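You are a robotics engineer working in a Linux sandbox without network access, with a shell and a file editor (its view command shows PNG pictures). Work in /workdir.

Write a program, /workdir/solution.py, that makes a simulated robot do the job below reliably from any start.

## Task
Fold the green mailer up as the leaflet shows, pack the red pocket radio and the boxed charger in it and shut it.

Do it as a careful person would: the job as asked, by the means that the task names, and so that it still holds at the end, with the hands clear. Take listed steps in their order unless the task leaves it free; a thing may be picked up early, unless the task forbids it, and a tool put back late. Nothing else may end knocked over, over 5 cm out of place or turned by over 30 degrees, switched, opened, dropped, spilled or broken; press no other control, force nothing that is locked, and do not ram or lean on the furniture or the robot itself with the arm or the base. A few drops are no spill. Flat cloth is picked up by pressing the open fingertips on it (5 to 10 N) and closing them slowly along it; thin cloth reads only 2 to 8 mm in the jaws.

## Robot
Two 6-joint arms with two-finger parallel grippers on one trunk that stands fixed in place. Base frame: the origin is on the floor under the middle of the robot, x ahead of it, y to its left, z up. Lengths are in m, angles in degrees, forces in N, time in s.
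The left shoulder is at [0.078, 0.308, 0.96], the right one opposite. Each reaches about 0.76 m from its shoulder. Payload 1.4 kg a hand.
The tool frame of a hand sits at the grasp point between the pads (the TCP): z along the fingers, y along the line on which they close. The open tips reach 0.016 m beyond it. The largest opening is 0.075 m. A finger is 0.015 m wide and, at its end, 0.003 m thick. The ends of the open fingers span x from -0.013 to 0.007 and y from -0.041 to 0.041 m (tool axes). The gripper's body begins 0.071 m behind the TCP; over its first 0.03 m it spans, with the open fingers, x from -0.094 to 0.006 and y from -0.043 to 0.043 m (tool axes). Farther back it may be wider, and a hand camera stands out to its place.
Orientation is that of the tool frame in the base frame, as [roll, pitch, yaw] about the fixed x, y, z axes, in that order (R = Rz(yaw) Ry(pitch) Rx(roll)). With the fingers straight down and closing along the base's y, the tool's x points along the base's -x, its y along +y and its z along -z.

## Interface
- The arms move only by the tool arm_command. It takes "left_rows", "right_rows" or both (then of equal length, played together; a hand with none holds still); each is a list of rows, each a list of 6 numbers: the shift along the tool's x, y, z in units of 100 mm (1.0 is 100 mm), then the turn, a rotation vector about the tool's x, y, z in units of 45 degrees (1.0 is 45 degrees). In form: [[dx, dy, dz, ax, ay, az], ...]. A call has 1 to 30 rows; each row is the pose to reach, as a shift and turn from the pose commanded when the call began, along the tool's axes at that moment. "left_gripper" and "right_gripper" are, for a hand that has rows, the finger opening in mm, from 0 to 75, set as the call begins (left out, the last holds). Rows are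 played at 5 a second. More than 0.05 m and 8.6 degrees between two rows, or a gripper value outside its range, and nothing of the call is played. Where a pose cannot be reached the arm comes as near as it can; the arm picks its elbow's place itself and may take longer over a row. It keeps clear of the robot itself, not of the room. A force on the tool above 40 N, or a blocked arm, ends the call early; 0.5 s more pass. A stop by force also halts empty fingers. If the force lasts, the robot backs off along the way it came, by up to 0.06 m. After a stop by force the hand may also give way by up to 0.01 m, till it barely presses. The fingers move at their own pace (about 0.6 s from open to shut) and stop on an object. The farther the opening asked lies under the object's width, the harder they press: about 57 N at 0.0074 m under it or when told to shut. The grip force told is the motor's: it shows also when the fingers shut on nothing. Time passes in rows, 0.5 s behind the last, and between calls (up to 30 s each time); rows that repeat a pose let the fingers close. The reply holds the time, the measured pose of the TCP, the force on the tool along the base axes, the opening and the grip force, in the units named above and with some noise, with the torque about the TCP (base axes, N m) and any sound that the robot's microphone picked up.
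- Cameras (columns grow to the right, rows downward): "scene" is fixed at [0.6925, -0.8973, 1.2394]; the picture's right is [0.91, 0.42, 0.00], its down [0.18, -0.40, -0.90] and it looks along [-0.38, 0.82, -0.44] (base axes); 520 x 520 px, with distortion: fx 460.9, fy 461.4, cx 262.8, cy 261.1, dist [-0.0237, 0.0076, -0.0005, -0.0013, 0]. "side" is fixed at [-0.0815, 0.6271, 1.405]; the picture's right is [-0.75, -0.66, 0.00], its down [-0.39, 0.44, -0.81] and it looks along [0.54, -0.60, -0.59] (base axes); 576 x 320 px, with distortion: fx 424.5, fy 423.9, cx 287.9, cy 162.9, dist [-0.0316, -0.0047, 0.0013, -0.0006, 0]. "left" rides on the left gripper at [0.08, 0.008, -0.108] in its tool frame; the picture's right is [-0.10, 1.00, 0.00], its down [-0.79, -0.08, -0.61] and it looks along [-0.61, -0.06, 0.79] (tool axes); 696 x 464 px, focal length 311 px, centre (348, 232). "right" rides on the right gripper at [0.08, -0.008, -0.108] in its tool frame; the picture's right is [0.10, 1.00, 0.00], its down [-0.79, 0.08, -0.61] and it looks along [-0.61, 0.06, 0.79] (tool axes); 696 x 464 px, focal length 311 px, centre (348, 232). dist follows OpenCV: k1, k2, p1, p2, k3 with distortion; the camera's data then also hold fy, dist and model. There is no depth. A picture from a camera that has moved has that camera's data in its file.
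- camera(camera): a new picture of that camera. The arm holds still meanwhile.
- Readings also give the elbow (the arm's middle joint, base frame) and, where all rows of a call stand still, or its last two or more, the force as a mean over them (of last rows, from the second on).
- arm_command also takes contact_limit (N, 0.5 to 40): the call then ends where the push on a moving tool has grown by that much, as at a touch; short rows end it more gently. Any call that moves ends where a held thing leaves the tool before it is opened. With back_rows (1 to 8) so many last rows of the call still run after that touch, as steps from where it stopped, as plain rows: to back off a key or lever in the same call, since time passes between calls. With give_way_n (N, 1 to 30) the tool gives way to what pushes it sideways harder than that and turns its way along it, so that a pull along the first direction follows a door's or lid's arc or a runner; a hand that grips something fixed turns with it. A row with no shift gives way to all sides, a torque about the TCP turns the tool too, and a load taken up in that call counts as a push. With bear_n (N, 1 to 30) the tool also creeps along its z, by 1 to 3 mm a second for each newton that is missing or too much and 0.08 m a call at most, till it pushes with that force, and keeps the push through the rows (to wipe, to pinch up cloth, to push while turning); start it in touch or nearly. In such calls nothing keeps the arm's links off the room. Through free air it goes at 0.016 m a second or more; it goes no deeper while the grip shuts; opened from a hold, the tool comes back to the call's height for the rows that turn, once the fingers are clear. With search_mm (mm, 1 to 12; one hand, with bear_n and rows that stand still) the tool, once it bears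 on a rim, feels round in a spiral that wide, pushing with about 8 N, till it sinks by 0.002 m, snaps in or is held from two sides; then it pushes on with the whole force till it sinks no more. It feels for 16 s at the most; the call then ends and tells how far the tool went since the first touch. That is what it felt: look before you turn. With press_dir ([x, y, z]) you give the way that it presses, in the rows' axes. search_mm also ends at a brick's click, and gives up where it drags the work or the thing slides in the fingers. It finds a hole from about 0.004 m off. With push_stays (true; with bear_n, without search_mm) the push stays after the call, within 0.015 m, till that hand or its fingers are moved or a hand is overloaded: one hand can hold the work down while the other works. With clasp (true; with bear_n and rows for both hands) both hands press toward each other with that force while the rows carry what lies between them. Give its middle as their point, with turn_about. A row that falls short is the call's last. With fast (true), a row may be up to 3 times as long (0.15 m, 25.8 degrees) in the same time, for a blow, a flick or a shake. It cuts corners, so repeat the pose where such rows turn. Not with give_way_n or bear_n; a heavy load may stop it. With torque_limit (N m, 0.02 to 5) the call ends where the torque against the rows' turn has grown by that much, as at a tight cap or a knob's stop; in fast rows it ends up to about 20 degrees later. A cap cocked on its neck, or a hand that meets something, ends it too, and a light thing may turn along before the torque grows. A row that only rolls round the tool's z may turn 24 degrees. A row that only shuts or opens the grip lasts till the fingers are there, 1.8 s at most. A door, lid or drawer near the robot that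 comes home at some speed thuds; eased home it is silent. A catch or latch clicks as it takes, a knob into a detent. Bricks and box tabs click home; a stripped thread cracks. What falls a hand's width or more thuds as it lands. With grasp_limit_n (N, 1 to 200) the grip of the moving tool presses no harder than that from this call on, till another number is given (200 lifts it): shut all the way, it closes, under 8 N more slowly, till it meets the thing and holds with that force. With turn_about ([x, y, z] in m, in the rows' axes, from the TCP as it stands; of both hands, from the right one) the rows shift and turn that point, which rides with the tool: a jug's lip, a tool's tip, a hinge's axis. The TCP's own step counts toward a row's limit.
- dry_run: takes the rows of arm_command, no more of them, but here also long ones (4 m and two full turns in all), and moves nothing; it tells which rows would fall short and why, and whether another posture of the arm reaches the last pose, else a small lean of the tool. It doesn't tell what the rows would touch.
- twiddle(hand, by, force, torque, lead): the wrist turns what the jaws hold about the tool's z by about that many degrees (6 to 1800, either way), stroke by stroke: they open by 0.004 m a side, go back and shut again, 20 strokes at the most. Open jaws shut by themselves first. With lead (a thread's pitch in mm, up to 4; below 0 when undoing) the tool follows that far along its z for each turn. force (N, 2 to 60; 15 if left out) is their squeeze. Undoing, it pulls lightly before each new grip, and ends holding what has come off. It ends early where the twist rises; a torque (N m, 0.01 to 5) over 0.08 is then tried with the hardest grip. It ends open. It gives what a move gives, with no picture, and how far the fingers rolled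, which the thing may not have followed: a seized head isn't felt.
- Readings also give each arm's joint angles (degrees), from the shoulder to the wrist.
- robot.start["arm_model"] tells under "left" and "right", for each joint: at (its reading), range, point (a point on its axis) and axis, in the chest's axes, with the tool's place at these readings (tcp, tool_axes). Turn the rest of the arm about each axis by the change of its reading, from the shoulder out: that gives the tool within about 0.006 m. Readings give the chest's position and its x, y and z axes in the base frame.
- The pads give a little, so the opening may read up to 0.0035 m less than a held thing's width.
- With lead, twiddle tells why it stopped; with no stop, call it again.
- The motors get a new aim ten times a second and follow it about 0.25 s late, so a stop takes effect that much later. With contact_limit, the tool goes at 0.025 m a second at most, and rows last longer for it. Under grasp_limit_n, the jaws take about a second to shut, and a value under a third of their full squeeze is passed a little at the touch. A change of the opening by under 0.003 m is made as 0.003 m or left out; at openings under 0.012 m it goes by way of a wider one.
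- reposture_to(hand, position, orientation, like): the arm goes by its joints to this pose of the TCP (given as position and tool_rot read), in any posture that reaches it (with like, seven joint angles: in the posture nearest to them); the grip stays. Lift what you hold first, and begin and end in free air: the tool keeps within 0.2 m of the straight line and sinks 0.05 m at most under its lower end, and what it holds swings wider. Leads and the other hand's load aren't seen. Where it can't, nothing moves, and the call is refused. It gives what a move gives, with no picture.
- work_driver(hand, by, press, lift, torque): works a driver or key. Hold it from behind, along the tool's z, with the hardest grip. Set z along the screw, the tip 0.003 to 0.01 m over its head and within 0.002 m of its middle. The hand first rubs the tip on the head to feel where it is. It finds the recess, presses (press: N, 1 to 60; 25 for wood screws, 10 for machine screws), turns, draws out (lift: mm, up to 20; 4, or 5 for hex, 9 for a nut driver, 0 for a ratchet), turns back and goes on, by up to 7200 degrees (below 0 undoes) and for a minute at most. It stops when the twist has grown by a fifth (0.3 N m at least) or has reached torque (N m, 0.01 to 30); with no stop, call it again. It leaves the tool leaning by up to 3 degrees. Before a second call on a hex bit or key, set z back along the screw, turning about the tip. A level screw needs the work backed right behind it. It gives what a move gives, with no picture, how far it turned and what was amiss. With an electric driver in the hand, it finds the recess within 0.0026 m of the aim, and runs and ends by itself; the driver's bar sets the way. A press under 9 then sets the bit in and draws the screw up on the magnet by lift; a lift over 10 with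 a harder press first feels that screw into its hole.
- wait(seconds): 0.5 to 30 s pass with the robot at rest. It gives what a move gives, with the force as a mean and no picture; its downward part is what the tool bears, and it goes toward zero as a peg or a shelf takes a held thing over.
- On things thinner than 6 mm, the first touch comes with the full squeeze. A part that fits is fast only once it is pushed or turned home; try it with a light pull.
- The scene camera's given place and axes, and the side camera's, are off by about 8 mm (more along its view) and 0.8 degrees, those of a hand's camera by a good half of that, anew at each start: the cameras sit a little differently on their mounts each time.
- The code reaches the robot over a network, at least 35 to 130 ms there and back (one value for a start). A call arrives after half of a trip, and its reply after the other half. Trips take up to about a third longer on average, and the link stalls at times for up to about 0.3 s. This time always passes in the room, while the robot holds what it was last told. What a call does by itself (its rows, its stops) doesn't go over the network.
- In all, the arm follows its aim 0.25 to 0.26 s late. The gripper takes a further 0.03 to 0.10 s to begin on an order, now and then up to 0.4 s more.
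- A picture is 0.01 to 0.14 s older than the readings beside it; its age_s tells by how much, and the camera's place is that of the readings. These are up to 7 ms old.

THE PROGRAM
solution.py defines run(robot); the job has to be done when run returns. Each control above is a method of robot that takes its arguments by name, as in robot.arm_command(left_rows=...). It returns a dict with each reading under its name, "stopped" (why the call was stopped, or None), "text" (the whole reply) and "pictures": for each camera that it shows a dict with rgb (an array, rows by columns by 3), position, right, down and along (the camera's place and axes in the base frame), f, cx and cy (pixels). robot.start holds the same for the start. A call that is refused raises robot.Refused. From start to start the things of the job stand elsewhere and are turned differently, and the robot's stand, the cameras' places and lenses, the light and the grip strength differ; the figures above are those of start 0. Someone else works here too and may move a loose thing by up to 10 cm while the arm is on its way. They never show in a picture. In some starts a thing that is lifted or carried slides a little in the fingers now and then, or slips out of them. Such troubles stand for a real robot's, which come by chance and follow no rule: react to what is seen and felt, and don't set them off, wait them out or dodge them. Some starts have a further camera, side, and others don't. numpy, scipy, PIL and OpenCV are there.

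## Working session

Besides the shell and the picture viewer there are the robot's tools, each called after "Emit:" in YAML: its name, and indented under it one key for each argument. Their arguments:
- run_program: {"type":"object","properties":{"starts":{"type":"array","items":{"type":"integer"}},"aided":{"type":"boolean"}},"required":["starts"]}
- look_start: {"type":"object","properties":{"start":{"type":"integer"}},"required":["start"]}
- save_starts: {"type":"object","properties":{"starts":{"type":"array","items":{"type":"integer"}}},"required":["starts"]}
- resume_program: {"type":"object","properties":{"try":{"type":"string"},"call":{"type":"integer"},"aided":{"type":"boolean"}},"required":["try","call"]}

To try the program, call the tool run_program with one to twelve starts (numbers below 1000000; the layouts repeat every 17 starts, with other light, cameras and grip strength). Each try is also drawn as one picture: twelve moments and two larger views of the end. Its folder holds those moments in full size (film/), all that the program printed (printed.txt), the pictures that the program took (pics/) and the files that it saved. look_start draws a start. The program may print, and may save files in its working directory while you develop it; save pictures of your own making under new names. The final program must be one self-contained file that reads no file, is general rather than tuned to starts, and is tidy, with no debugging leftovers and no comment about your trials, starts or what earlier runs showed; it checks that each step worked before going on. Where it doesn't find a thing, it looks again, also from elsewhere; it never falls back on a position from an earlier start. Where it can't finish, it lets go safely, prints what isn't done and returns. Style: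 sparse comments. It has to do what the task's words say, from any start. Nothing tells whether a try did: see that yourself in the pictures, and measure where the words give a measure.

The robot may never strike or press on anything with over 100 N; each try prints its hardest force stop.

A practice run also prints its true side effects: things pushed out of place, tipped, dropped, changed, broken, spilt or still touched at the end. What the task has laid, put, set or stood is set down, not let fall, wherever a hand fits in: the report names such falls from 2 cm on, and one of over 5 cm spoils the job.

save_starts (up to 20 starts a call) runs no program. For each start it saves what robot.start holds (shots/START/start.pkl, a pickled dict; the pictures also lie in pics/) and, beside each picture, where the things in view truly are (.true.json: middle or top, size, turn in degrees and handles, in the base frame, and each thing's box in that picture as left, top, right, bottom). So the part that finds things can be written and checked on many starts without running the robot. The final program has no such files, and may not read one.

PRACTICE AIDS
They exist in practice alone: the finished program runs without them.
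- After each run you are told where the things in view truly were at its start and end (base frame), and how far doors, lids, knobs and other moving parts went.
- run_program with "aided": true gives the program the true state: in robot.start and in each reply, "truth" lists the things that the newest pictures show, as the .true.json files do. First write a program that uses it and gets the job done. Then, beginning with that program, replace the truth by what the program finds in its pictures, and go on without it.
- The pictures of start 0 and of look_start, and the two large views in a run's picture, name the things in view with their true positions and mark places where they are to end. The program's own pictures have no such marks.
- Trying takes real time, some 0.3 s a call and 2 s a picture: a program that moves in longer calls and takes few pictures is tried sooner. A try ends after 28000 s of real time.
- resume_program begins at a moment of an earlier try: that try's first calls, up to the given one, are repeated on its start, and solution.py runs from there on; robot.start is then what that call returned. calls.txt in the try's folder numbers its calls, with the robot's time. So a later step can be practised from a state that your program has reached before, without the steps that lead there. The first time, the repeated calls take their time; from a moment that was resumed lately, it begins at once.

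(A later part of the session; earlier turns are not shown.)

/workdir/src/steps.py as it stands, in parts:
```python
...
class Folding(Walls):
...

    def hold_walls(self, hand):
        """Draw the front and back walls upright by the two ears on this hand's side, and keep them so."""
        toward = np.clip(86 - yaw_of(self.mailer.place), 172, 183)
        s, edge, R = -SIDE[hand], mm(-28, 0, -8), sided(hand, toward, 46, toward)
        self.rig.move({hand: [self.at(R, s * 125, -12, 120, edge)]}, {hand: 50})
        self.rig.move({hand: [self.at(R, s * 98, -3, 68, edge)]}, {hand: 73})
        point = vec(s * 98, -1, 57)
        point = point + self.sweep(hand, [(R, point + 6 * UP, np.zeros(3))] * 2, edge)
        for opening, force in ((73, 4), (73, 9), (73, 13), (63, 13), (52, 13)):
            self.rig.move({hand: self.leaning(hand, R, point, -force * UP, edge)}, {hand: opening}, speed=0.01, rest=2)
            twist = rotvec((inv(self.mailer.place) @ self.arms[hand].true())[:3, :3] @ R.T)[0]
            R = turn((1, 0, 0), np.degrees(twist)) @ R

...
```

Emit:
run_program:
  starts: [40,48,41]
  aided: true

```text
start 40: the program ran to its end; ended at 317 s after 169 calls; force stops 1, the hardest at 40 N; side effects: none; picture: runs/078_start40/film.png
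truly, at the start (base frame, m): green mailer middle [0.548, -0.133, 0.741], turned 53.0 degrees; red pocket radio middle [0.703, -0.307, 0.749], turned -6.0 degrees; green mailer inside top [0.545, -0.13, 0.743], turned 53.0 degrees; boxed charger middle [0.511, 0.251, 0.748], turned 159.0 degrees; green mailer tuck flap middle [0.361, 0.01, 0.741], turned to -0.0 degrees (shut 90.0, open 0.0); green mailer lid middle [0.421, -0.036, 0.741], turned to -0.0 degrees (shut 90.0, open 0.0); green mailer right lid wing middle [0.484, 0.046, 0.741], turned to 0.0 degrees (shut 90.0, open 0.0); green mailer left back ear middle [0.417, -0.174, 0.741], turned to 0.0 degrees (shut 90.0, open 0.0); green mailer left lid wing middle [0.358, -0.118, 0.741], turned to 0.0 degrees (shut 90.0, open 0.0); green mailer left inner wall middle [0.435, -0.281, 0.741], turned to -0.0 degrees (shut 90.0, open 0.0); green mailer left wall top middle [0.454, -0.256, 0.741], turned to -0.0 degrees (shut 90.0, open 0.0); green mailer left outer wall middle [0.474, -0.23, 0.741], turned to -0.0 degrees (shut 90.0, open 0.0); green mailer back wall middle [0.484, -0.084, 0.741], turned to -0.0 degrees (shut 90.0, open 0.0); green mailer right back ear middle [0.553, 0.004, 0.741], turned to 0.0 degrees (shut 90.0, open 0.0); green mailer left front ear middle [0.543, -0.27, 0.741], turned to -0.0 degrees (shut 90.0, open 0.0); green mailer right outer wall middle [0.622, -0.036, 0.741], turned to -0.0 degrees (shut 90.0, open 0.0)
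truly, at the end (base frame, m): green mailer middle [0.405, 0.022, 0.741], turned 179.0 degrees; red pocket radio middle [0.703, -0.307, 0.749], turned -6.0 degrees; green mailer inside top [0.405, 0.018, 0.743], turned 179.0 degrees; boxed charger middle [0.504, 0.365, 0.748], turned -171.0 degrees; green mailer front wall middle [0.407, 0.101, 0.75], turned to 16.5 degrees (shut 90.0, open 0.0); green mailer tuck flap middle [0.404, -0.049, 0.924], turned to -1.2 degrees (shut 90.0, open 0.0); green mailer lid middle [0.404, -0.04, 0.849], turned to 0.1 degrees (shut 90.0, open 0.0); green mailer left front ear middle [0.519, 0.099, 0.749], turned to 0.1 degrees (shut 90.0, open 0.0); green mailer right front ear middle [0.294, 0.102, 0.749], turned to -0.0 degrees (shut 90.0, open 0.0); green mailer right lid wing middle [0.301, -0.039, 0.849], turned to -0.1 degrees (shut 90.0, open 0.0); green mailer left lid wing middle [0.507, -0.042, 0.849], turned to 1.1 degrees (shut 90.0, open 0.0); green mailer back wall middle [0.404, -0.032, 0.771], turned to 83.9 degrees (shut 90.0, open 0.0); green mailer left outer wall middle [0.528, 0.02, 0.742], turned to 0.1 degrees (shut 90.0, open 0.0); green mailer right outer wall middle [0.283, 0.025, 0.741], turned to -1.2 degrees (shut 90.0, open 0.0); green mailer right back ear middle [0.292, -0.034, 0.769], turned to -10.0 degrees (shut 90.0, open 0.0); green mailer left wall top middle [0.56, 0.02, 0.742], turned to -0.0 degrees (shut 90.0, open 0.0)
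truly, parts that move: green mailer tuck flap turns from 90 (shut) to 0 (open) degrees: -0 at the start, -1.3 to 0.4 on the way, -1.2 at the end; green mailer lid turns from 90 (shut) to 0 (open) degrees: -0 at the start, -0.4 to 6 on the way, 0.1 at the end; green mailer right lid wing turns from 90 (shut) to 0 (open) degrees: 0 at the start, -0.1 to 0 on the way, -0.1 at the end; green mailer left back ear turns from 90 (shut) to 0 (open) degrees: 0 at the start, -25.8 to 0.1 on the way, -10 at the end; green mailer left lid wing turns from 90 (shut) to 0 (open) degrees: 0 at the start, 0 to 1.2 on the way, 1.1 at the end; green mailer left inner wall turns from 90 (shut) to 0 (open) degrees: -0 at the start, -0.2 to 0.1 on the way, -0.2 at the end; green mailer left wall top turns from 90 (shut) to 0 (open) degrees: -0 at the start, -0.3 to -0 on the way, -0 at the end; green mailer left outer wall turns from 90 (shut) to 0 (open) degrees: -0 at the start, -0.1 to 3.2 on the way, 0.1 at the end
  #83 STOP stopped in row 11 (right hand): the force on the tool passed its limit at 40 N (the readings are fro
#85 MISHAP stopped in row 11 (right hand): the force on the tool passed its limit
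#141 AGAIN the creases of the front and back walls do not bend
#169 TROUBLE in the front and back walls: the right hand cannot reach so far

start 48: the program ran to its end; ended at 1278 s after 669 calls; force stops 0; side effects: none; picture: runs/078_start48/film.png
truly, at the start (base frame, m): green mailer middle [0.422, 0.001, 0.741], turned -152.0 degrees; red pocket radio middle [0.329, -0.261, 0.749], turned 49.0 degrees; green mailer inside top [0.424, -0.003, 0.743], turned -152.0 degrees; boxed charger middle [0.321, 0.424, 0.748], turned 126.0 degrees; leaflet middle [0.562, 0.422, 0.873], turned -102.0 degrees; green mailer right lid wing middle [0.405, -0.188, 0.741], turned to 0.0 degrees (shut 90.0, open 0.0); green mailer right back ear middle [0.359, -0.121, 0.741], turned to 0.0 degrees (shut 90.0, open 0.0); green mailer tuck flap middle [0.531, -0.207, 0.741], turned to -0.0 degrees (shut 90.0, open 0.0); green mailer right inner wall middle [0.257, -0.085, 0.741], turned to -0.0 degrees (shut 90.0, open 0.0); green mailer right wall top middle [0.285, -0.071, 0.741], turned to -0.0 degrees (shut 90.0, open 0.0)
truly, at the end (base frame, m): green mailer middle [0.37, -0.027, 0.741], turned -95.0 degrees; red pocket radio middle [0.378, -0.023, 0.752], turned 85.0 degrees; green mailer inside top [0.374, -0.028, 0.743], turned -95.0 degrees; boxed charger middle [0.375, -0.036, 0.769], turned -95.0 degrees; green mailer right lid wing middle [0.362, -0.108, 0.817], turned to 91.7 degrees (shut 90.0, open 0.0); green mailer tuck flap middle [0.322, -0.024, 0.856], turned to 62.3 degrees (shut 90.0, open 0.0); green mailer left lid wing middle [0.375, 0.054, 0.817], turned to 90.4 degrees (shut 90.0, open 0.0); green mailer right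 wall top middle [0.363, -0.117, 0.799], turned to 94.8 degrees (shut 90.0, open 0.0); green mailer left wall top middle [0.377, 0.062, 0.799], turned to 93.5 degrees (shut 90.0, open 0.0); green mailer right front ear middle [0.334, -0.115, 0.769], turned to 89.4 degrees (shut 90.0, open 0.0); green mailer left front ear middle [0.348, 0.065, 0.769], turned to 89.4 degrees (shut 90.0, open 0.0); green mailer right outer wall middle [0.363, -0.121, 0.771], turned to 89.5 degrees (shut 90.0, open 0.0); green mailer right inner wall middle [0.363, -0.114, 0.771], turned to 84.5 degrees (shut 90.0, open 0.0); green mailer lid middle [0.383, -0.028, 0.832], turned to 47.7 degrees (shut 90.0, open 0.0); green mailer left outer wall middle [0.378, 0.066, 0.771], turned to 89.5 degrees (shut 90.0, open 0.0); green mailer left inner wall middle [0.377, 0.059, 0.771], turned to 85.8 degrees (shut 90.0, open 0.0)
truly, parts that move: green mailer right lid wing turns from 90 (shut) to 0 (open) degrees: 0 at the start, -1.5 to 171.2 on the way, 91.7 at the end; green mailer right back ear turns from 90 (shut) to 0 (open) degrees: 0 at the start, -24.1 to 156.6 on the way, 89.5 at the end; green mailer tuck flap turns from 90 (shut) to 0 (open) degrees: -0 at the start, -1.8 to 109.2 on the way, 62.3 at the end; green mailer right inner wall turns from 90 (shut) to 0 (open) degrees: -0 at the start, -1.1 to 109.3 on the way, 84.5 at the end; green mailer right wall top turns from 90 (shut) to 0 (open) degrees: -0 at the start, -8.9 to 99.5 on the way, 94.8 at the end; green mailer lid turns from 90 (shut) to 0 (open) degrees: -0 at the start, -3.1 to 83.4 on the way, 47.7 at the end; green mailer left front ear turns from 90 (shut) to 0 (open) degrees: -0 at the start, -27.9 to 168.4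 on the way, 89.4 at the end; green mailer front wall turns from 90 (shut) to 0 (open) degrees: 0 at the start, -0.9 to 146.8 on the way, 89.6 at the end
#158 TIGHT route right -0.004
#374 AGAIN the left side wall does not lock
#422 AGAIN the left side wall does not lock
  #661 left hand out of reach, approached as far as the arm can: row 2 (row 2: the arm would meet the robot's body; short by 0.012 m and 2.0 degrees)
#669 AGAIN the lid does not shut
#669 TROUBLE in shutting the lid: the lid does not shut

start 41: the program ran to its end; ended at 389 s after 194 calls; force stops 0; side effects: none; picture: runs/078_start41/film.png
truly, at the start (base frame, m): green mailer middle [0.309, -0.064, 0.741], turned 143.0 degrees; red pocket radio middle [0.282, -0.352, 0.749], turned -169.0 degrees; green mailer inside top [0.307, -0.067, 0.743], turned 143.0 degrees; boxed charger middle [0.287, 0.228, 0.748], turned 105.0 degrees; green mailer left back ear middle [0.352, -0.194, 0.741], turned to 0.0 degrees (shut 90.0, open 0.0); green mailer left lid wing middle [0.296, -0.253, 0.741], turned to 0.0 degrees (shut 90.0, open 0.0); green mailer left outer wall middle [0.408, -0.137, 0.741], turned to -0.0 degrees (shut 90.0, open 0.0); green mailer back wall middle [0.261, -0.128, 0.741], turned to -0.0 degrees (shut 90.0, open 0.0); green mailer left wall top middle [0.434, -0.156, 0.741], turned to -0.0 degrees (shut 90.0, open 0.0); green mailer lid middle [0.214, -0.192, 0.741], turned to -0.0 degrees (shut 90.0, open 0.0); green mailer left inner wall middle [0.459, -0.175, 0.741], turned to -0.0 degrees (shut 90.0, open 0.0); green mailer right front ear middle [0.267, 0.067, 0.741], turned to -0.0 degrees (shut 90.0, open 0.0); green mailer tuck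 flap middle [0.169, -0.252, 0.741], turned to -0.0 degrees (shut 90.0, open 0.0); green mailer right outer wall middle [0.211, 0.01, 0.741], turned to -0.0 degrees (shut 90.0, open 0.0); green mailer right wall top middle [0.185, 0.029, 0.741], turned to -0.0 degrees (shut 90.0, open 0.0); green mailer left front ear middle [0.447, -0.068, 0.741], turned to -0.0 degrees (shut 90.0, open 0.0)
truly, at the end (base frame, m): green mailer middle [0.33, -0.066, 0.742], turned 147.0 degrees; red pocket radio middle [0.274, -0.453, 0.749], turned 107.0 degrees; green mailer inside top [0.327, -0.069, 0.743], turned 147.0 degrees; boxed charger middle [0.282, 0.373, 0.748], turned -161.0 degrees; green mailer right front ear middle [0.279, 0.062, 0.742], turned to 0.0 degrees (shut 90.0, open 0.0); green mailer lid middle [0.243, -0.199, 0.742], turned to 0.1 degrees (shut 90.0, open 0.0); green mailer back wall middle [0.286, -0.133, 0.742], turned to -0.0 degrees (shut 90.0, open 0.0); green mailer left lid wing middle [0.329, -0.256, 0.742], turned to -0.0 degrees (shut 90.0, open 0.0); green mailer tuck flap middle [0.201, -0.262, 0.742], turned to 0.0 degrees (shut 90.0, open 0.0); green mailer right outer wall middle [0.227, 0.001, 0.742], turned to 0.0 degrees (shut 90.0, open 0.0); green mailer right wall top middle [0.2, 0.019, 0.742], turned to 0.0 degrees (shut 90.0, open 0.0); green mailer right inner wall middle [0.174, 0.036, 0.742], turned to 0.0 degrees (shut 90.0, open 0.0); green mailer left back ear middle [0.381, -0.193, 0.742], turned to 0.0 degrees (shut 90.0, open 0.0); green mailer front wall middle [0.374, 0.002, 0.742], turned to 0.0 degrees (shut 90.0, open 0.0); green mailer right lid wing middle [0.156, -0.143, 0.742], turned to 0.0 degrees (shut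 90.0, open 0.0); green mailer right back ear middle [0.192, -0.07, 0.742], turned to 0.0 degrees (shut 90.0, open 0.0)
truly, parts that move: green mailer left back ear turns from 90 (shut) to 0 (open) degrees: 0 at the start, 0 to 0 on the way, 0 at the end; green mailer left lid wing turns from 90 (shut) to 0 (open) degrees: 0 at the start, -0.1 to 0 on the way, -0 at the end; green mailer left outer wall turns from 90 (shut) to 0 (open) degrees: -0 at the start, -0 to -0 on the way, -0 at the end; green mailer back wall turns from 90 (shut) to 0 (open) degrees: -0 at the start, -0 to -0 on the way, -0 at the end; green mailer left wall top turns from 90 (shut) to 0 (open) degrees: -0 at the start, -0 to -0 on the way, 0 at the end; green mailer lid turns from 90 (shut) to 0 (open) degrees: -0 at the start, -0 to 0.1 on the way, 0.1 at the end; green mailer left inner wall turns from 90 (shut) to 0 (open) degrees: -0 at the start, -0 to -0 on the way, 0 at the end; green mailer right front ear turns from 90 (shut) to 0 (open) degrees: -0 at the start, -0 to -0 on the way, 0 at the end
  #67 right hand out of reach, approached as far as the arm can: row 12 (row 12: the arm would meet the robot's body; short by 0.008 m and 1.0 degrees)
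  #72 right hand out of reach, approached as far as the arm can: row 1 (row 1: the arm would meet the robot's body; short by 0.006 m and 2.0 degrees)
#79 ASTRAY ['left'] [np.float64(1.746725422813526)]
#192 TROUBLE in placing the blank: the blank does not slide where it should
```

```bash
cd /workdir && grep -E "table|SEEN" runs/078_start41/log.txt | sed 's/mis.*//' | cut -c1-130 | head -9; grep "drag" runs/078_start41/trace.txt | sed 's/dq\[[^]]*\]//g; s/drag<<lambda><attempt//'| cut -c1-130 | sed -n '5,8p;45,48p'; echo; grep -E "^#(8[0-3]|16[0-9]) " runs/078_start40/trace.txt | sed 's/dq\[[^]]*\]//g' | cut -c1-150; awk '/the front and back/{f=1} f' runs/078_start40/log.txt | grep -v push | cut -c1-150
```

```text
#42 table [0.12, 0.67, -0.8, 0.57] stand [0.437, 0.1] 8 A [0.335, -0.04] W -0.16
#71 SEEN [320. -51.] 150 moved [22. 15.] 8 
#76 SEEN [339. -34.] 150 moved [42. 31.] 7 
#88 SEEN [303. -31.] 157 moved [-32.   9.] -23 
#96 SEEN [321. -32.] 161 moved [-14.   8.] -19 
#104 SEEN [321. -35.] 160 moved [-14.   5.] -20 
#112 SEEN [320. -37.] 159 moved [-15.   3.] -21 
#120 SEEN [318. -37.] 159 moved [-17.   3.] -21 
#128 SEEN [318. -36.] 159 moved [-17.   4.] -21 
#84  l n5 tip[382, 44, 743]  F[4, -3, 4] w0 | r n5 tip[353, -225, 740]  F[-11, -8, 19] w0
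#85  l n13 tip[382, 46, 833]  F[-1, 0, -2] w0 | r n13 tip[354, -226, 830]  F[4, 1, -2] w0
#89 travel<drag<<lambda> l n14 tip[384, 28, 821]  F[-1, 1, 0] w0 | r n14 tip[334, -217, 822]  F[1, 0, 0] w0
#90  l n9 tip[381, 29, 742]  F[0, 0, 9] w0 | r n9 tip[334, -217, 744]  F[1, 0, 10] w0
#148  l n5 tip[382, 46, 743]  F[2, -5, 4] w0 | r n5 tip[347, -226, 740]  F[-13, -6, 19] w0
#149  l n13 tip[383, 45, 832]  F[-2, 3, 0] w0 | r n13 tip[349, -226, 832]  F[1, -1, -3] w0
#153 travel<drag<<lambda> l n14 tip[396, 21, 821]  F[-1, 1, 0] w0 | r n14 tip[351, -224, 823]  F[1, 1, 0] w0
#154  l n9 tip[396, 21, 742]  F[1, 0, 7] w0 | r n9 tip[352, -223, 741]  F[0, 0, 9] w0

#81 travel<drag<<lambda> l n8 tip[515, 5, 822]  F[-4, 2, 0] w0 | r n8 tip[387, -213, 819]  F[-1, 0, 1] w0
#82 drag<<lambda><attempt l n9 tip[514, 3, 745]  F[2, -2, 6] w0 | r n9 tip[388, -212, 745]  F[-1, 1, 11] w0
#83 drag<<lambda><attempt l n11 tip[467, 48, 758]  F[-3, 2, 2] w0 | r n11 tip[480, -185, 744]  F[2, 0, -1] w0
#160 <lambda><back_wall<attempt r n12 tip[400, -40, 799]  F[0, -3, 2] w0
#161 <lambda><back_wall<attempt r n7 tip[402, -2, 783]  F[-2, -2, 4] w0
#162 back_wall<attempt<repeat l n11 tip[413, 208, 792]  F[0, 0, -1] w0
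#163 <lambda><back_wall<attempt r n5 tip[403, 15, 780]  F[-1, -2, 8] w0
#164 <lambda><back_wall<attempt r n4 tip[402, 18, 776]  F[-3, -6, 16] w0
#165 <lambda><back_wall<attempt r n4 tip[402, 20, 773]  F[1, -3, 19] w0
#166 <lambda><back_wall<attempt r n17 tip[395, -144, 854]  F[0, 0, -1] w0
#167 travel<stand_off<walls_reach l n8 tip[406, 192, 874]  F[0, 0, 0] w75 | r n8 tip[382, -208, 911]  F[0, 0, -1] w75
#117 --- the front and back walls t233
#129 lift r161 slip1
#141 SEEN [402.   9.] 177 moved [ 8. 24.] -0 mis 0.196>0.010 err [-3.0, 7.0, 0] b=9/-99 f=-0/1 l=4/-0 b=6/15
#141 AGAIN the creases of the front and back walls do not bend
#154 SEEN [402.   8.] 177 moved [-0. -1.] 0 mis 0.043>0.005 err [-3.0, 5.0, -1] b=16/-99 f=14/17 l=-4/-0 b=3/14
#169 SEEN [403.  28.] 178 moved [ 0. 20.] 1 mis 0.147>0.010 err [-2.0, 6.0, -1] b=80/84 l=4/0 b=1/-99
#169 TROUBLE in the front and back walls: the right hand cannot reach so far
```

```bash
cd /workdir && grep -E "^#(129|13[0-7]) " runs/078_start40/trace.txt | sed 's/dq\[[^]]*\]//g; s/<attempt<repeat//' | cut -c1-110;  grep -E "^#(12[4-9]|13[0-3]) " runs/076_start40/trace.txt | sed 's/dq\[[^]]*\]//g; s/<attempt<repeat//' | cut -c1-110; grep "#117 cal" runs/078_start40/log.txt; awk '/the left side wall/{f=1} f' runs/078_start48/log.txt | grep -v "push\|ck " | sed 's/moved \[[^]]*\] [-0-9]* //' | cut -c1-125 | awk 'NR<26 || /#6[3-9]/'
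```

```text
#129 lift_edge<break_creases<attempt l n1 tip[378, 26, 857]  F[-1, 8, 4] w47
#130 lift_edge<break_creases<attempt l n4 tip[380, 58, 861]  F[2, -1, 0] w46
#131 break_creases l n9 tip[382, 123, 750]  F[-4, -1, 2] w0
#132 break_creases l n4 tip[377, 83, 744]  F[2, 0, -2] w0
#133 unpin<break_creases<attempt r n8 tip[368, -88, 803]  F[0, 0, -3] w0
#134 pin<break_creases<attempt r n3 tip[374, -19, 811]  F[-4, -2, 0] w0
#135 pin<break_creases<attempt r n11 tip[371, -16, 748]  F[0, -1, 22] w0
#136 break_creases l n9 tip[377, 70, 781]  F[1, 2, -2] w0
#137 break_creases l n6 tip[387, 103, 789]  F[-3, 4, -2] w0
#124 lift_edge<break_creases<attempt l n4 tip[375, 70, 743]  F[0, 9, 0] w47
#125 lift_edge<break_creases<attempt l n30 tip[374, 26, 854]  F[-1, 7, 2] w46
#126 lift_edge<break_creases<attempt l n1 tip[374, 26, 854]  F[-1, 7, 4] w46
#127 lift_edge<break_creases<attempt l n4 tip[375, 58, 859]  F[4, -2, 0] w46
#128 break_creases l n10 tip[379, 119, 750]  F[0, 0, 2] w0
#129 break_creases l n4 tip[375, 81, 742]  F[2, 2, 2] w0
#130 unpin<break_creases<attempt r n8 tip[369, -90, 805]  F[0, 0, -1] w0
#131 pin<break_creases<attempt r n3 tip[373, -22, 810]  F[-3, -1, 0] w0
#132 pin<break_creases<attempt r n11 tip[372, -20, 745]  F[-1, -2, 21] w0
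#133 break_creases l n9 tip[374, 70, 767]  F[2, 1, -5] w0
#117 cal [394. -15.] 178 err (array([-3. ,  3.7]), np.float64(0.5)) rms 0.92 n 16
#272 --- the left side wall t610
#283 lift r60 slip25
#292 lift r60 slip25
#301 lift r59 slip6
#326 SEEN [386. -33.] -90 mis 0.030>0.008 err [4.0, -2.0, 0] lo=35/32 lt=48/48 li=-3/2
#347 opened 30 pinched 15 [90.0, 66.5, 111.0] tab X84.39 z3.32 w12.6 clicks 0 f89.1 b80.7 [-89.4 -16.9   8.9]
#352 opened 17 pinched 15 [90.1, 67.3, 112.6] tab X86.82 z3.16 w9.2 clicks 0 f89.2 b80.9 [-90.6 -17.2  13. ]
#357 opened 30 pinched 15 [90.0, 69.8, 110.3] tab X86.92 z2.90 w8.9 clicks 0 f89.2 b81.4 [-90.5 -18.9   9.5]
#362 opened 17 pinched 15 [89.9, 70.6, 109.5] tab X86.89 z2.82 w8.9 clicks 0 f89.3 b81.5 [-90.7 -19.8   8.2]
#374 SEEN [382. -33.] -89 mis 0.016>0.010 err [2.0, -5.0, 0] f=84/82 b=78/-99 lo=89/90 lt=90/70 li=90/107
#374 AGAIN the left side wall does not lock
#395 opened 30 pinched 15 [90.3, 68.8, 111.2] tab X86.85 z2.98 w9.2 clicks 0 f90.3 b83.5 [-92.1 -10.3  17. ]
#400 opened 17 pinched 15 [90.2, 70.9, 109.2] tab X86.87 z2.75 w8.9 clicks 0 f90.4 b83.8 [-92.3  -9.4  16.1]
#405 opened 30 pinched 15 [90.0, 69.6, 109.8] tab X86.21 z2.92 w10.0 clicks 0 f90.4 b84.1 [-92.   -7.2  17.6]
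#410 opened 17 pinched 15 [90.3, 70.4, 109.7] tab X86.89 z2.80 w9.2 clicks 0 f90.4 b84.2 [-92.5  -8.   19.3]
#422 SEEN [385. -29.] -88 mis 0.048>0.009 err [5.0, -2.0, 0] f=80/81 b=81/-99 lo=55/52 lt=53/43 li=68/67
#422 AGAIN the left side wall does not lock
#443 opened 30 pinched 15 [90.0, 70.6, 109.4] tab X86.79 z2.81 w9.2 clicks 0 f91.0 b90.1 [-89.5 -12.5  18.8]
#448 opened 17 pinched 15 [89.8, 73.3, 105.9] tab X85.87 z2.54 w10.4 clicks 0 f90.9 b90.2 [-89.5 -14.6  12.1]
#453 opened 30 pinched 15 [89.8, 74.9, 104.6] tab X86.12 z2.35 w10.0 clicks 0 f90.9 b90.3 [-90.1 -13.1  13.4]
#458 opened 17 pinched 15 [89.8, 75.7, 104.5] tab X86.82 z2.25 w9.2 clicks 0 f90.9 b90.4 [-90.3 -12.5  19.4]
#464 heard: click
#470 SEEN [382. -27.] -88 mis 0.030>0.008 err [3.0, -3.0, 0] f=88/88 b=86/-99
#470 --- the right side wall t1108
#481 lift r59 slip0
#641 SEEN [354. -30.] -88 mis 0.085>0.079 err [3.0, -1.0, 0] l=-0/2 t=39/38 rw=97/92
#641 --- shutting the lid t1528
#661 left hand out of reach, approached as far as the arm can: row 2 (row 2: the arm would meet the robot's body; short by 0.
#665 pressed to 40.8
#669 SEEN [375. -33.] -95 mis 0.360>0.019 err [5.0, -6.0, 0] l=48/48 t=62/62
#669 AGAIN the lid does not shut
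#669 TROUBLE in shutting the lid: the lid does not shut
```

```bash
cd /workdir && awk '/the ears/{f=1} /left side wall t/{f=0} f' runs/078_start48/log.txt | grep SEEN | sed 's/moved \[[^]]*\] [-0-9]* //' | cut -c1-125; for r in 078_start48 077_start34; do grep -E "hold_walls" runs/$r/trace.txt | sed 's/<lock<<lambda>//; s/sweep<//; s/hold_walls//' | cut -c1-110 | awk '(NR%9>=4||NR%9==0) && NR%9!=6' ; done; grep -E "^#(64[3-9]|65[0-9]|66[0-5]) " runs/078_start48/trace.txt | sed 's/dq\[[^]]*\]//g; s/<step<attempt//; s/<shut<step//; s/tip//g' | cut -c1-100
```

```text
#189 SEEN [383. -28.] -73 mis 0.023>0.024 err [4.0, -4.0, 0] f=79/-99 b=73/-99 lbe=83/79
#192 SEEN [383. -28.] -73 mis 0.009>0.009 err [4.0, -4.0, 0] 
#201 SEEN [381. -33.] -90 mis 0.008>0.006 err [4.0, -4.0, 0] 
#220 SEEN [383. -31.] -90 mis 0.034>0.024 err [5.0, -3.0, 0] f=75/-99 b=71/-99 lfe=87/87
#239 SEEN [384. -31.] -91 mis 0.045>0.039 err [5.0, -2.0, -1] f=75/-99 b=71/-99 rbe=85/80
#258 SEEN [385. -33.] -91 mis 0.038>0.031 err [4.0, -3.0, -1] f=74/-99 b=71/-99 rfe=91/89
#272 SEEN [386. -34.] -91 mis 0.138>0.009 err [5.0, -2.0, 0] f=82/-99 b=83/-99
#330 <lock r n2 tip[385, -94, 806] dq[-0.4, 0.2, -0.3, 0.7, -0.0, -0.5] F[0, 0, 0] w73
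#331  r n4 tip[387, -93, 803] dq[-0.4, -1.1, -0.1, -1.4, -2.0, -0.4] F[0, -2, 6] w72
#333  r n4 tip[388, -92, 804] dq[-0.5, -3.0, -1.1, -3.7, -7.0, 0.8] F[2, -2, 12] w72
#334  r n3 tip[386, -92, 802] dq[-0.5, -2.5, -1.2, -3.3, -7.5, 0.9] F[1, -1, 11] w62
#335  r n3 tip[385, -92, 801] dq[-0.5, -2.4, -1.2, -3.0, -7.2, 0.9] F[-1, 1, 10] w52
#378 <lock r n2 tip[386, -95, 807] dq[-0.2, -0.2, 0.3, -0.3, 0.0, 0.3] F[-1, 1, -1] w73
#379  r n5 tip[385, -93, 803] dq[-0.1, -1.3, -0.1, -0.9, -2.1, -0.4] F[-2, -2, 6] w73
#381  r n4 tip[385, -92, 803] dq[-0.2, -3.1, -1.4, -2.4, -7.0, -0.1] F[1, -1, 13] w73
#382  r n3 tip[384, -92, 802] dq[-0.2, -2.7, -1.5, -2.1, -7.2, 0.7] F[-1, -1, 13] w62
#383  r n3 tip[384, -92, 800] dq[-0.2, -2.3, -1.7, -1.7, -7.3, 0.7] F[0, -1, 10] w51
#426 <lock r n2 tip[390, -90, 807] dq[-0.1, -0.2, 0.0, 0.0, 0.1, -0.0] F[0, -1, 0] w72
#427  r n5 tip[390, -89, 803] dq[-0.2, -1.2, -0.4, -0.8, -2.1, -0.4] F[0, -1, 6] w72
#429  r n4 tip[391, -89, 804] dq[-0.5, -2.7, -1.7, -3.3, -7.5, 0.5] F[1, -1, 12] w72
#430  r n3 tip[391, -89, 802] dq[-0.5, -2.7, -1.3, -3.9, -7.3, 0.8] F[0, -2, 11] w63
#431  r n3 tip[390, -90, 801] dq[-0.5, -2.7, -1.3, -3.7, -6.9, 0.8] F[1, 0, 9] w52
#346 <lock r n2 tip[391, -92, 808] dq[0.3, -0.4, 0.3, 0.0, 0.1, 0.4] F[-1, 0, 1] w73
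#347  r n5 tip[391, -92, 804] dq[-0.1, -1.1, -0.1, -1.0, -3.0, -0.4] F[-1, -1, 6] w73
#349  r n4 tip[391, -91, 805] dq[-0.3, -2.9, -1.2, -2.8, -8.2, -0.1] F[-1, 0, 14] w73
#350  r n3 tip[390, -91, 804] dq[-0.4, -2.5, -1.3, -2.7, -8.7, -0.1] F[0, 0, 12] w62
#351  r n3 tip[390, -91, 802] dq[-0.4, -2.2, -1.5, -2.2, -8.5, 0.4] F[-1, 1, 11] w51
#643 shut l n21 [392, -21, 944]  F[1, 0, 3] w0
#644 sweep l n5 [385, -21, 935]  F[0, 0, 3] w0
#645 sweep l n4 [377, -22, 921]  F[-1, 1, 4] w0
#646 sweep l n4 [372, -26, 907]  F[-1, 0, 4] w0
#647 sweep l n4 [363, -27, 903]  F[0, -1, 3] w0
#648 sweep l n2 [366, -25, 901]  F[-1, -1, 6] w0
#649 sweep l n2 [369, -25, 897]  F[-2, 0, 5] w0
#650 sweep l n2 [369, -26, 894]  F[0, 1, 5] w0
#651 shut r n14 [417, -39, 851]  F[-5, -1, 1] w0
#652 shut l n4 [359, -26, 885]  F[-1, 1, 5] w0 | r n4 [402, -40, 854]  F[-1, 0, -1] w0
#653 shut l n4 [343, -26, 872]  F[-1, 2, 3] w0 | r n4 [392, -41, 849]  F[4, 1, 0] w0
#654 shut l n4 [324, -26, 851]  F[-3, -1, 2] w0 | r n4 [381, -41, 837]  F[1, 0, 3] w0
#655 shut l n3 [314, -27, 837]  F[-5, 2, 1] w0 | r n3 [377, -41, 830]  F[0, 0, 4] w0
#656 shut l n2 [314, -27, 830]  F[-4, 0, 2] w0 | r n2 [376, -42, 824]  F[2, 0, 4] w0
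#657 shut l n3 [312, -27, 820]  F[-2, -1, 2] w0 | r n3 [376, -42, 820]  F[3, 0, 3] w0
#658 shut l n2 [310, -27, 811]  F[-1, 0, -1] w0 | r n2 [373, -43, 815]  F[2, 0, 3] w0
#659 shut l n2 [312, -25, 811]  F[-1, 0, 0] w0 | r n2 [371, -44, 811]  F[2, 2, 2] w0
#660 shut l n2 [313, -27, 818]  F[1, -1, -1] w0 | r n2 [368, -46, 807]  F[1, 0, 4] w0
#661 shut l n10 [303, -33, 817]  F[2, 0, 1] w0
#663 unpin r n4 [368, -47, 849]  F[1, 0, -2] w0
#664 retire l n15 [319, 259, 890]  F[0, -1, 0] w0
#665 press_lid<is_shut<repeat r n23 [299, -48, 781]  F[-1, 0, 1] w0
```

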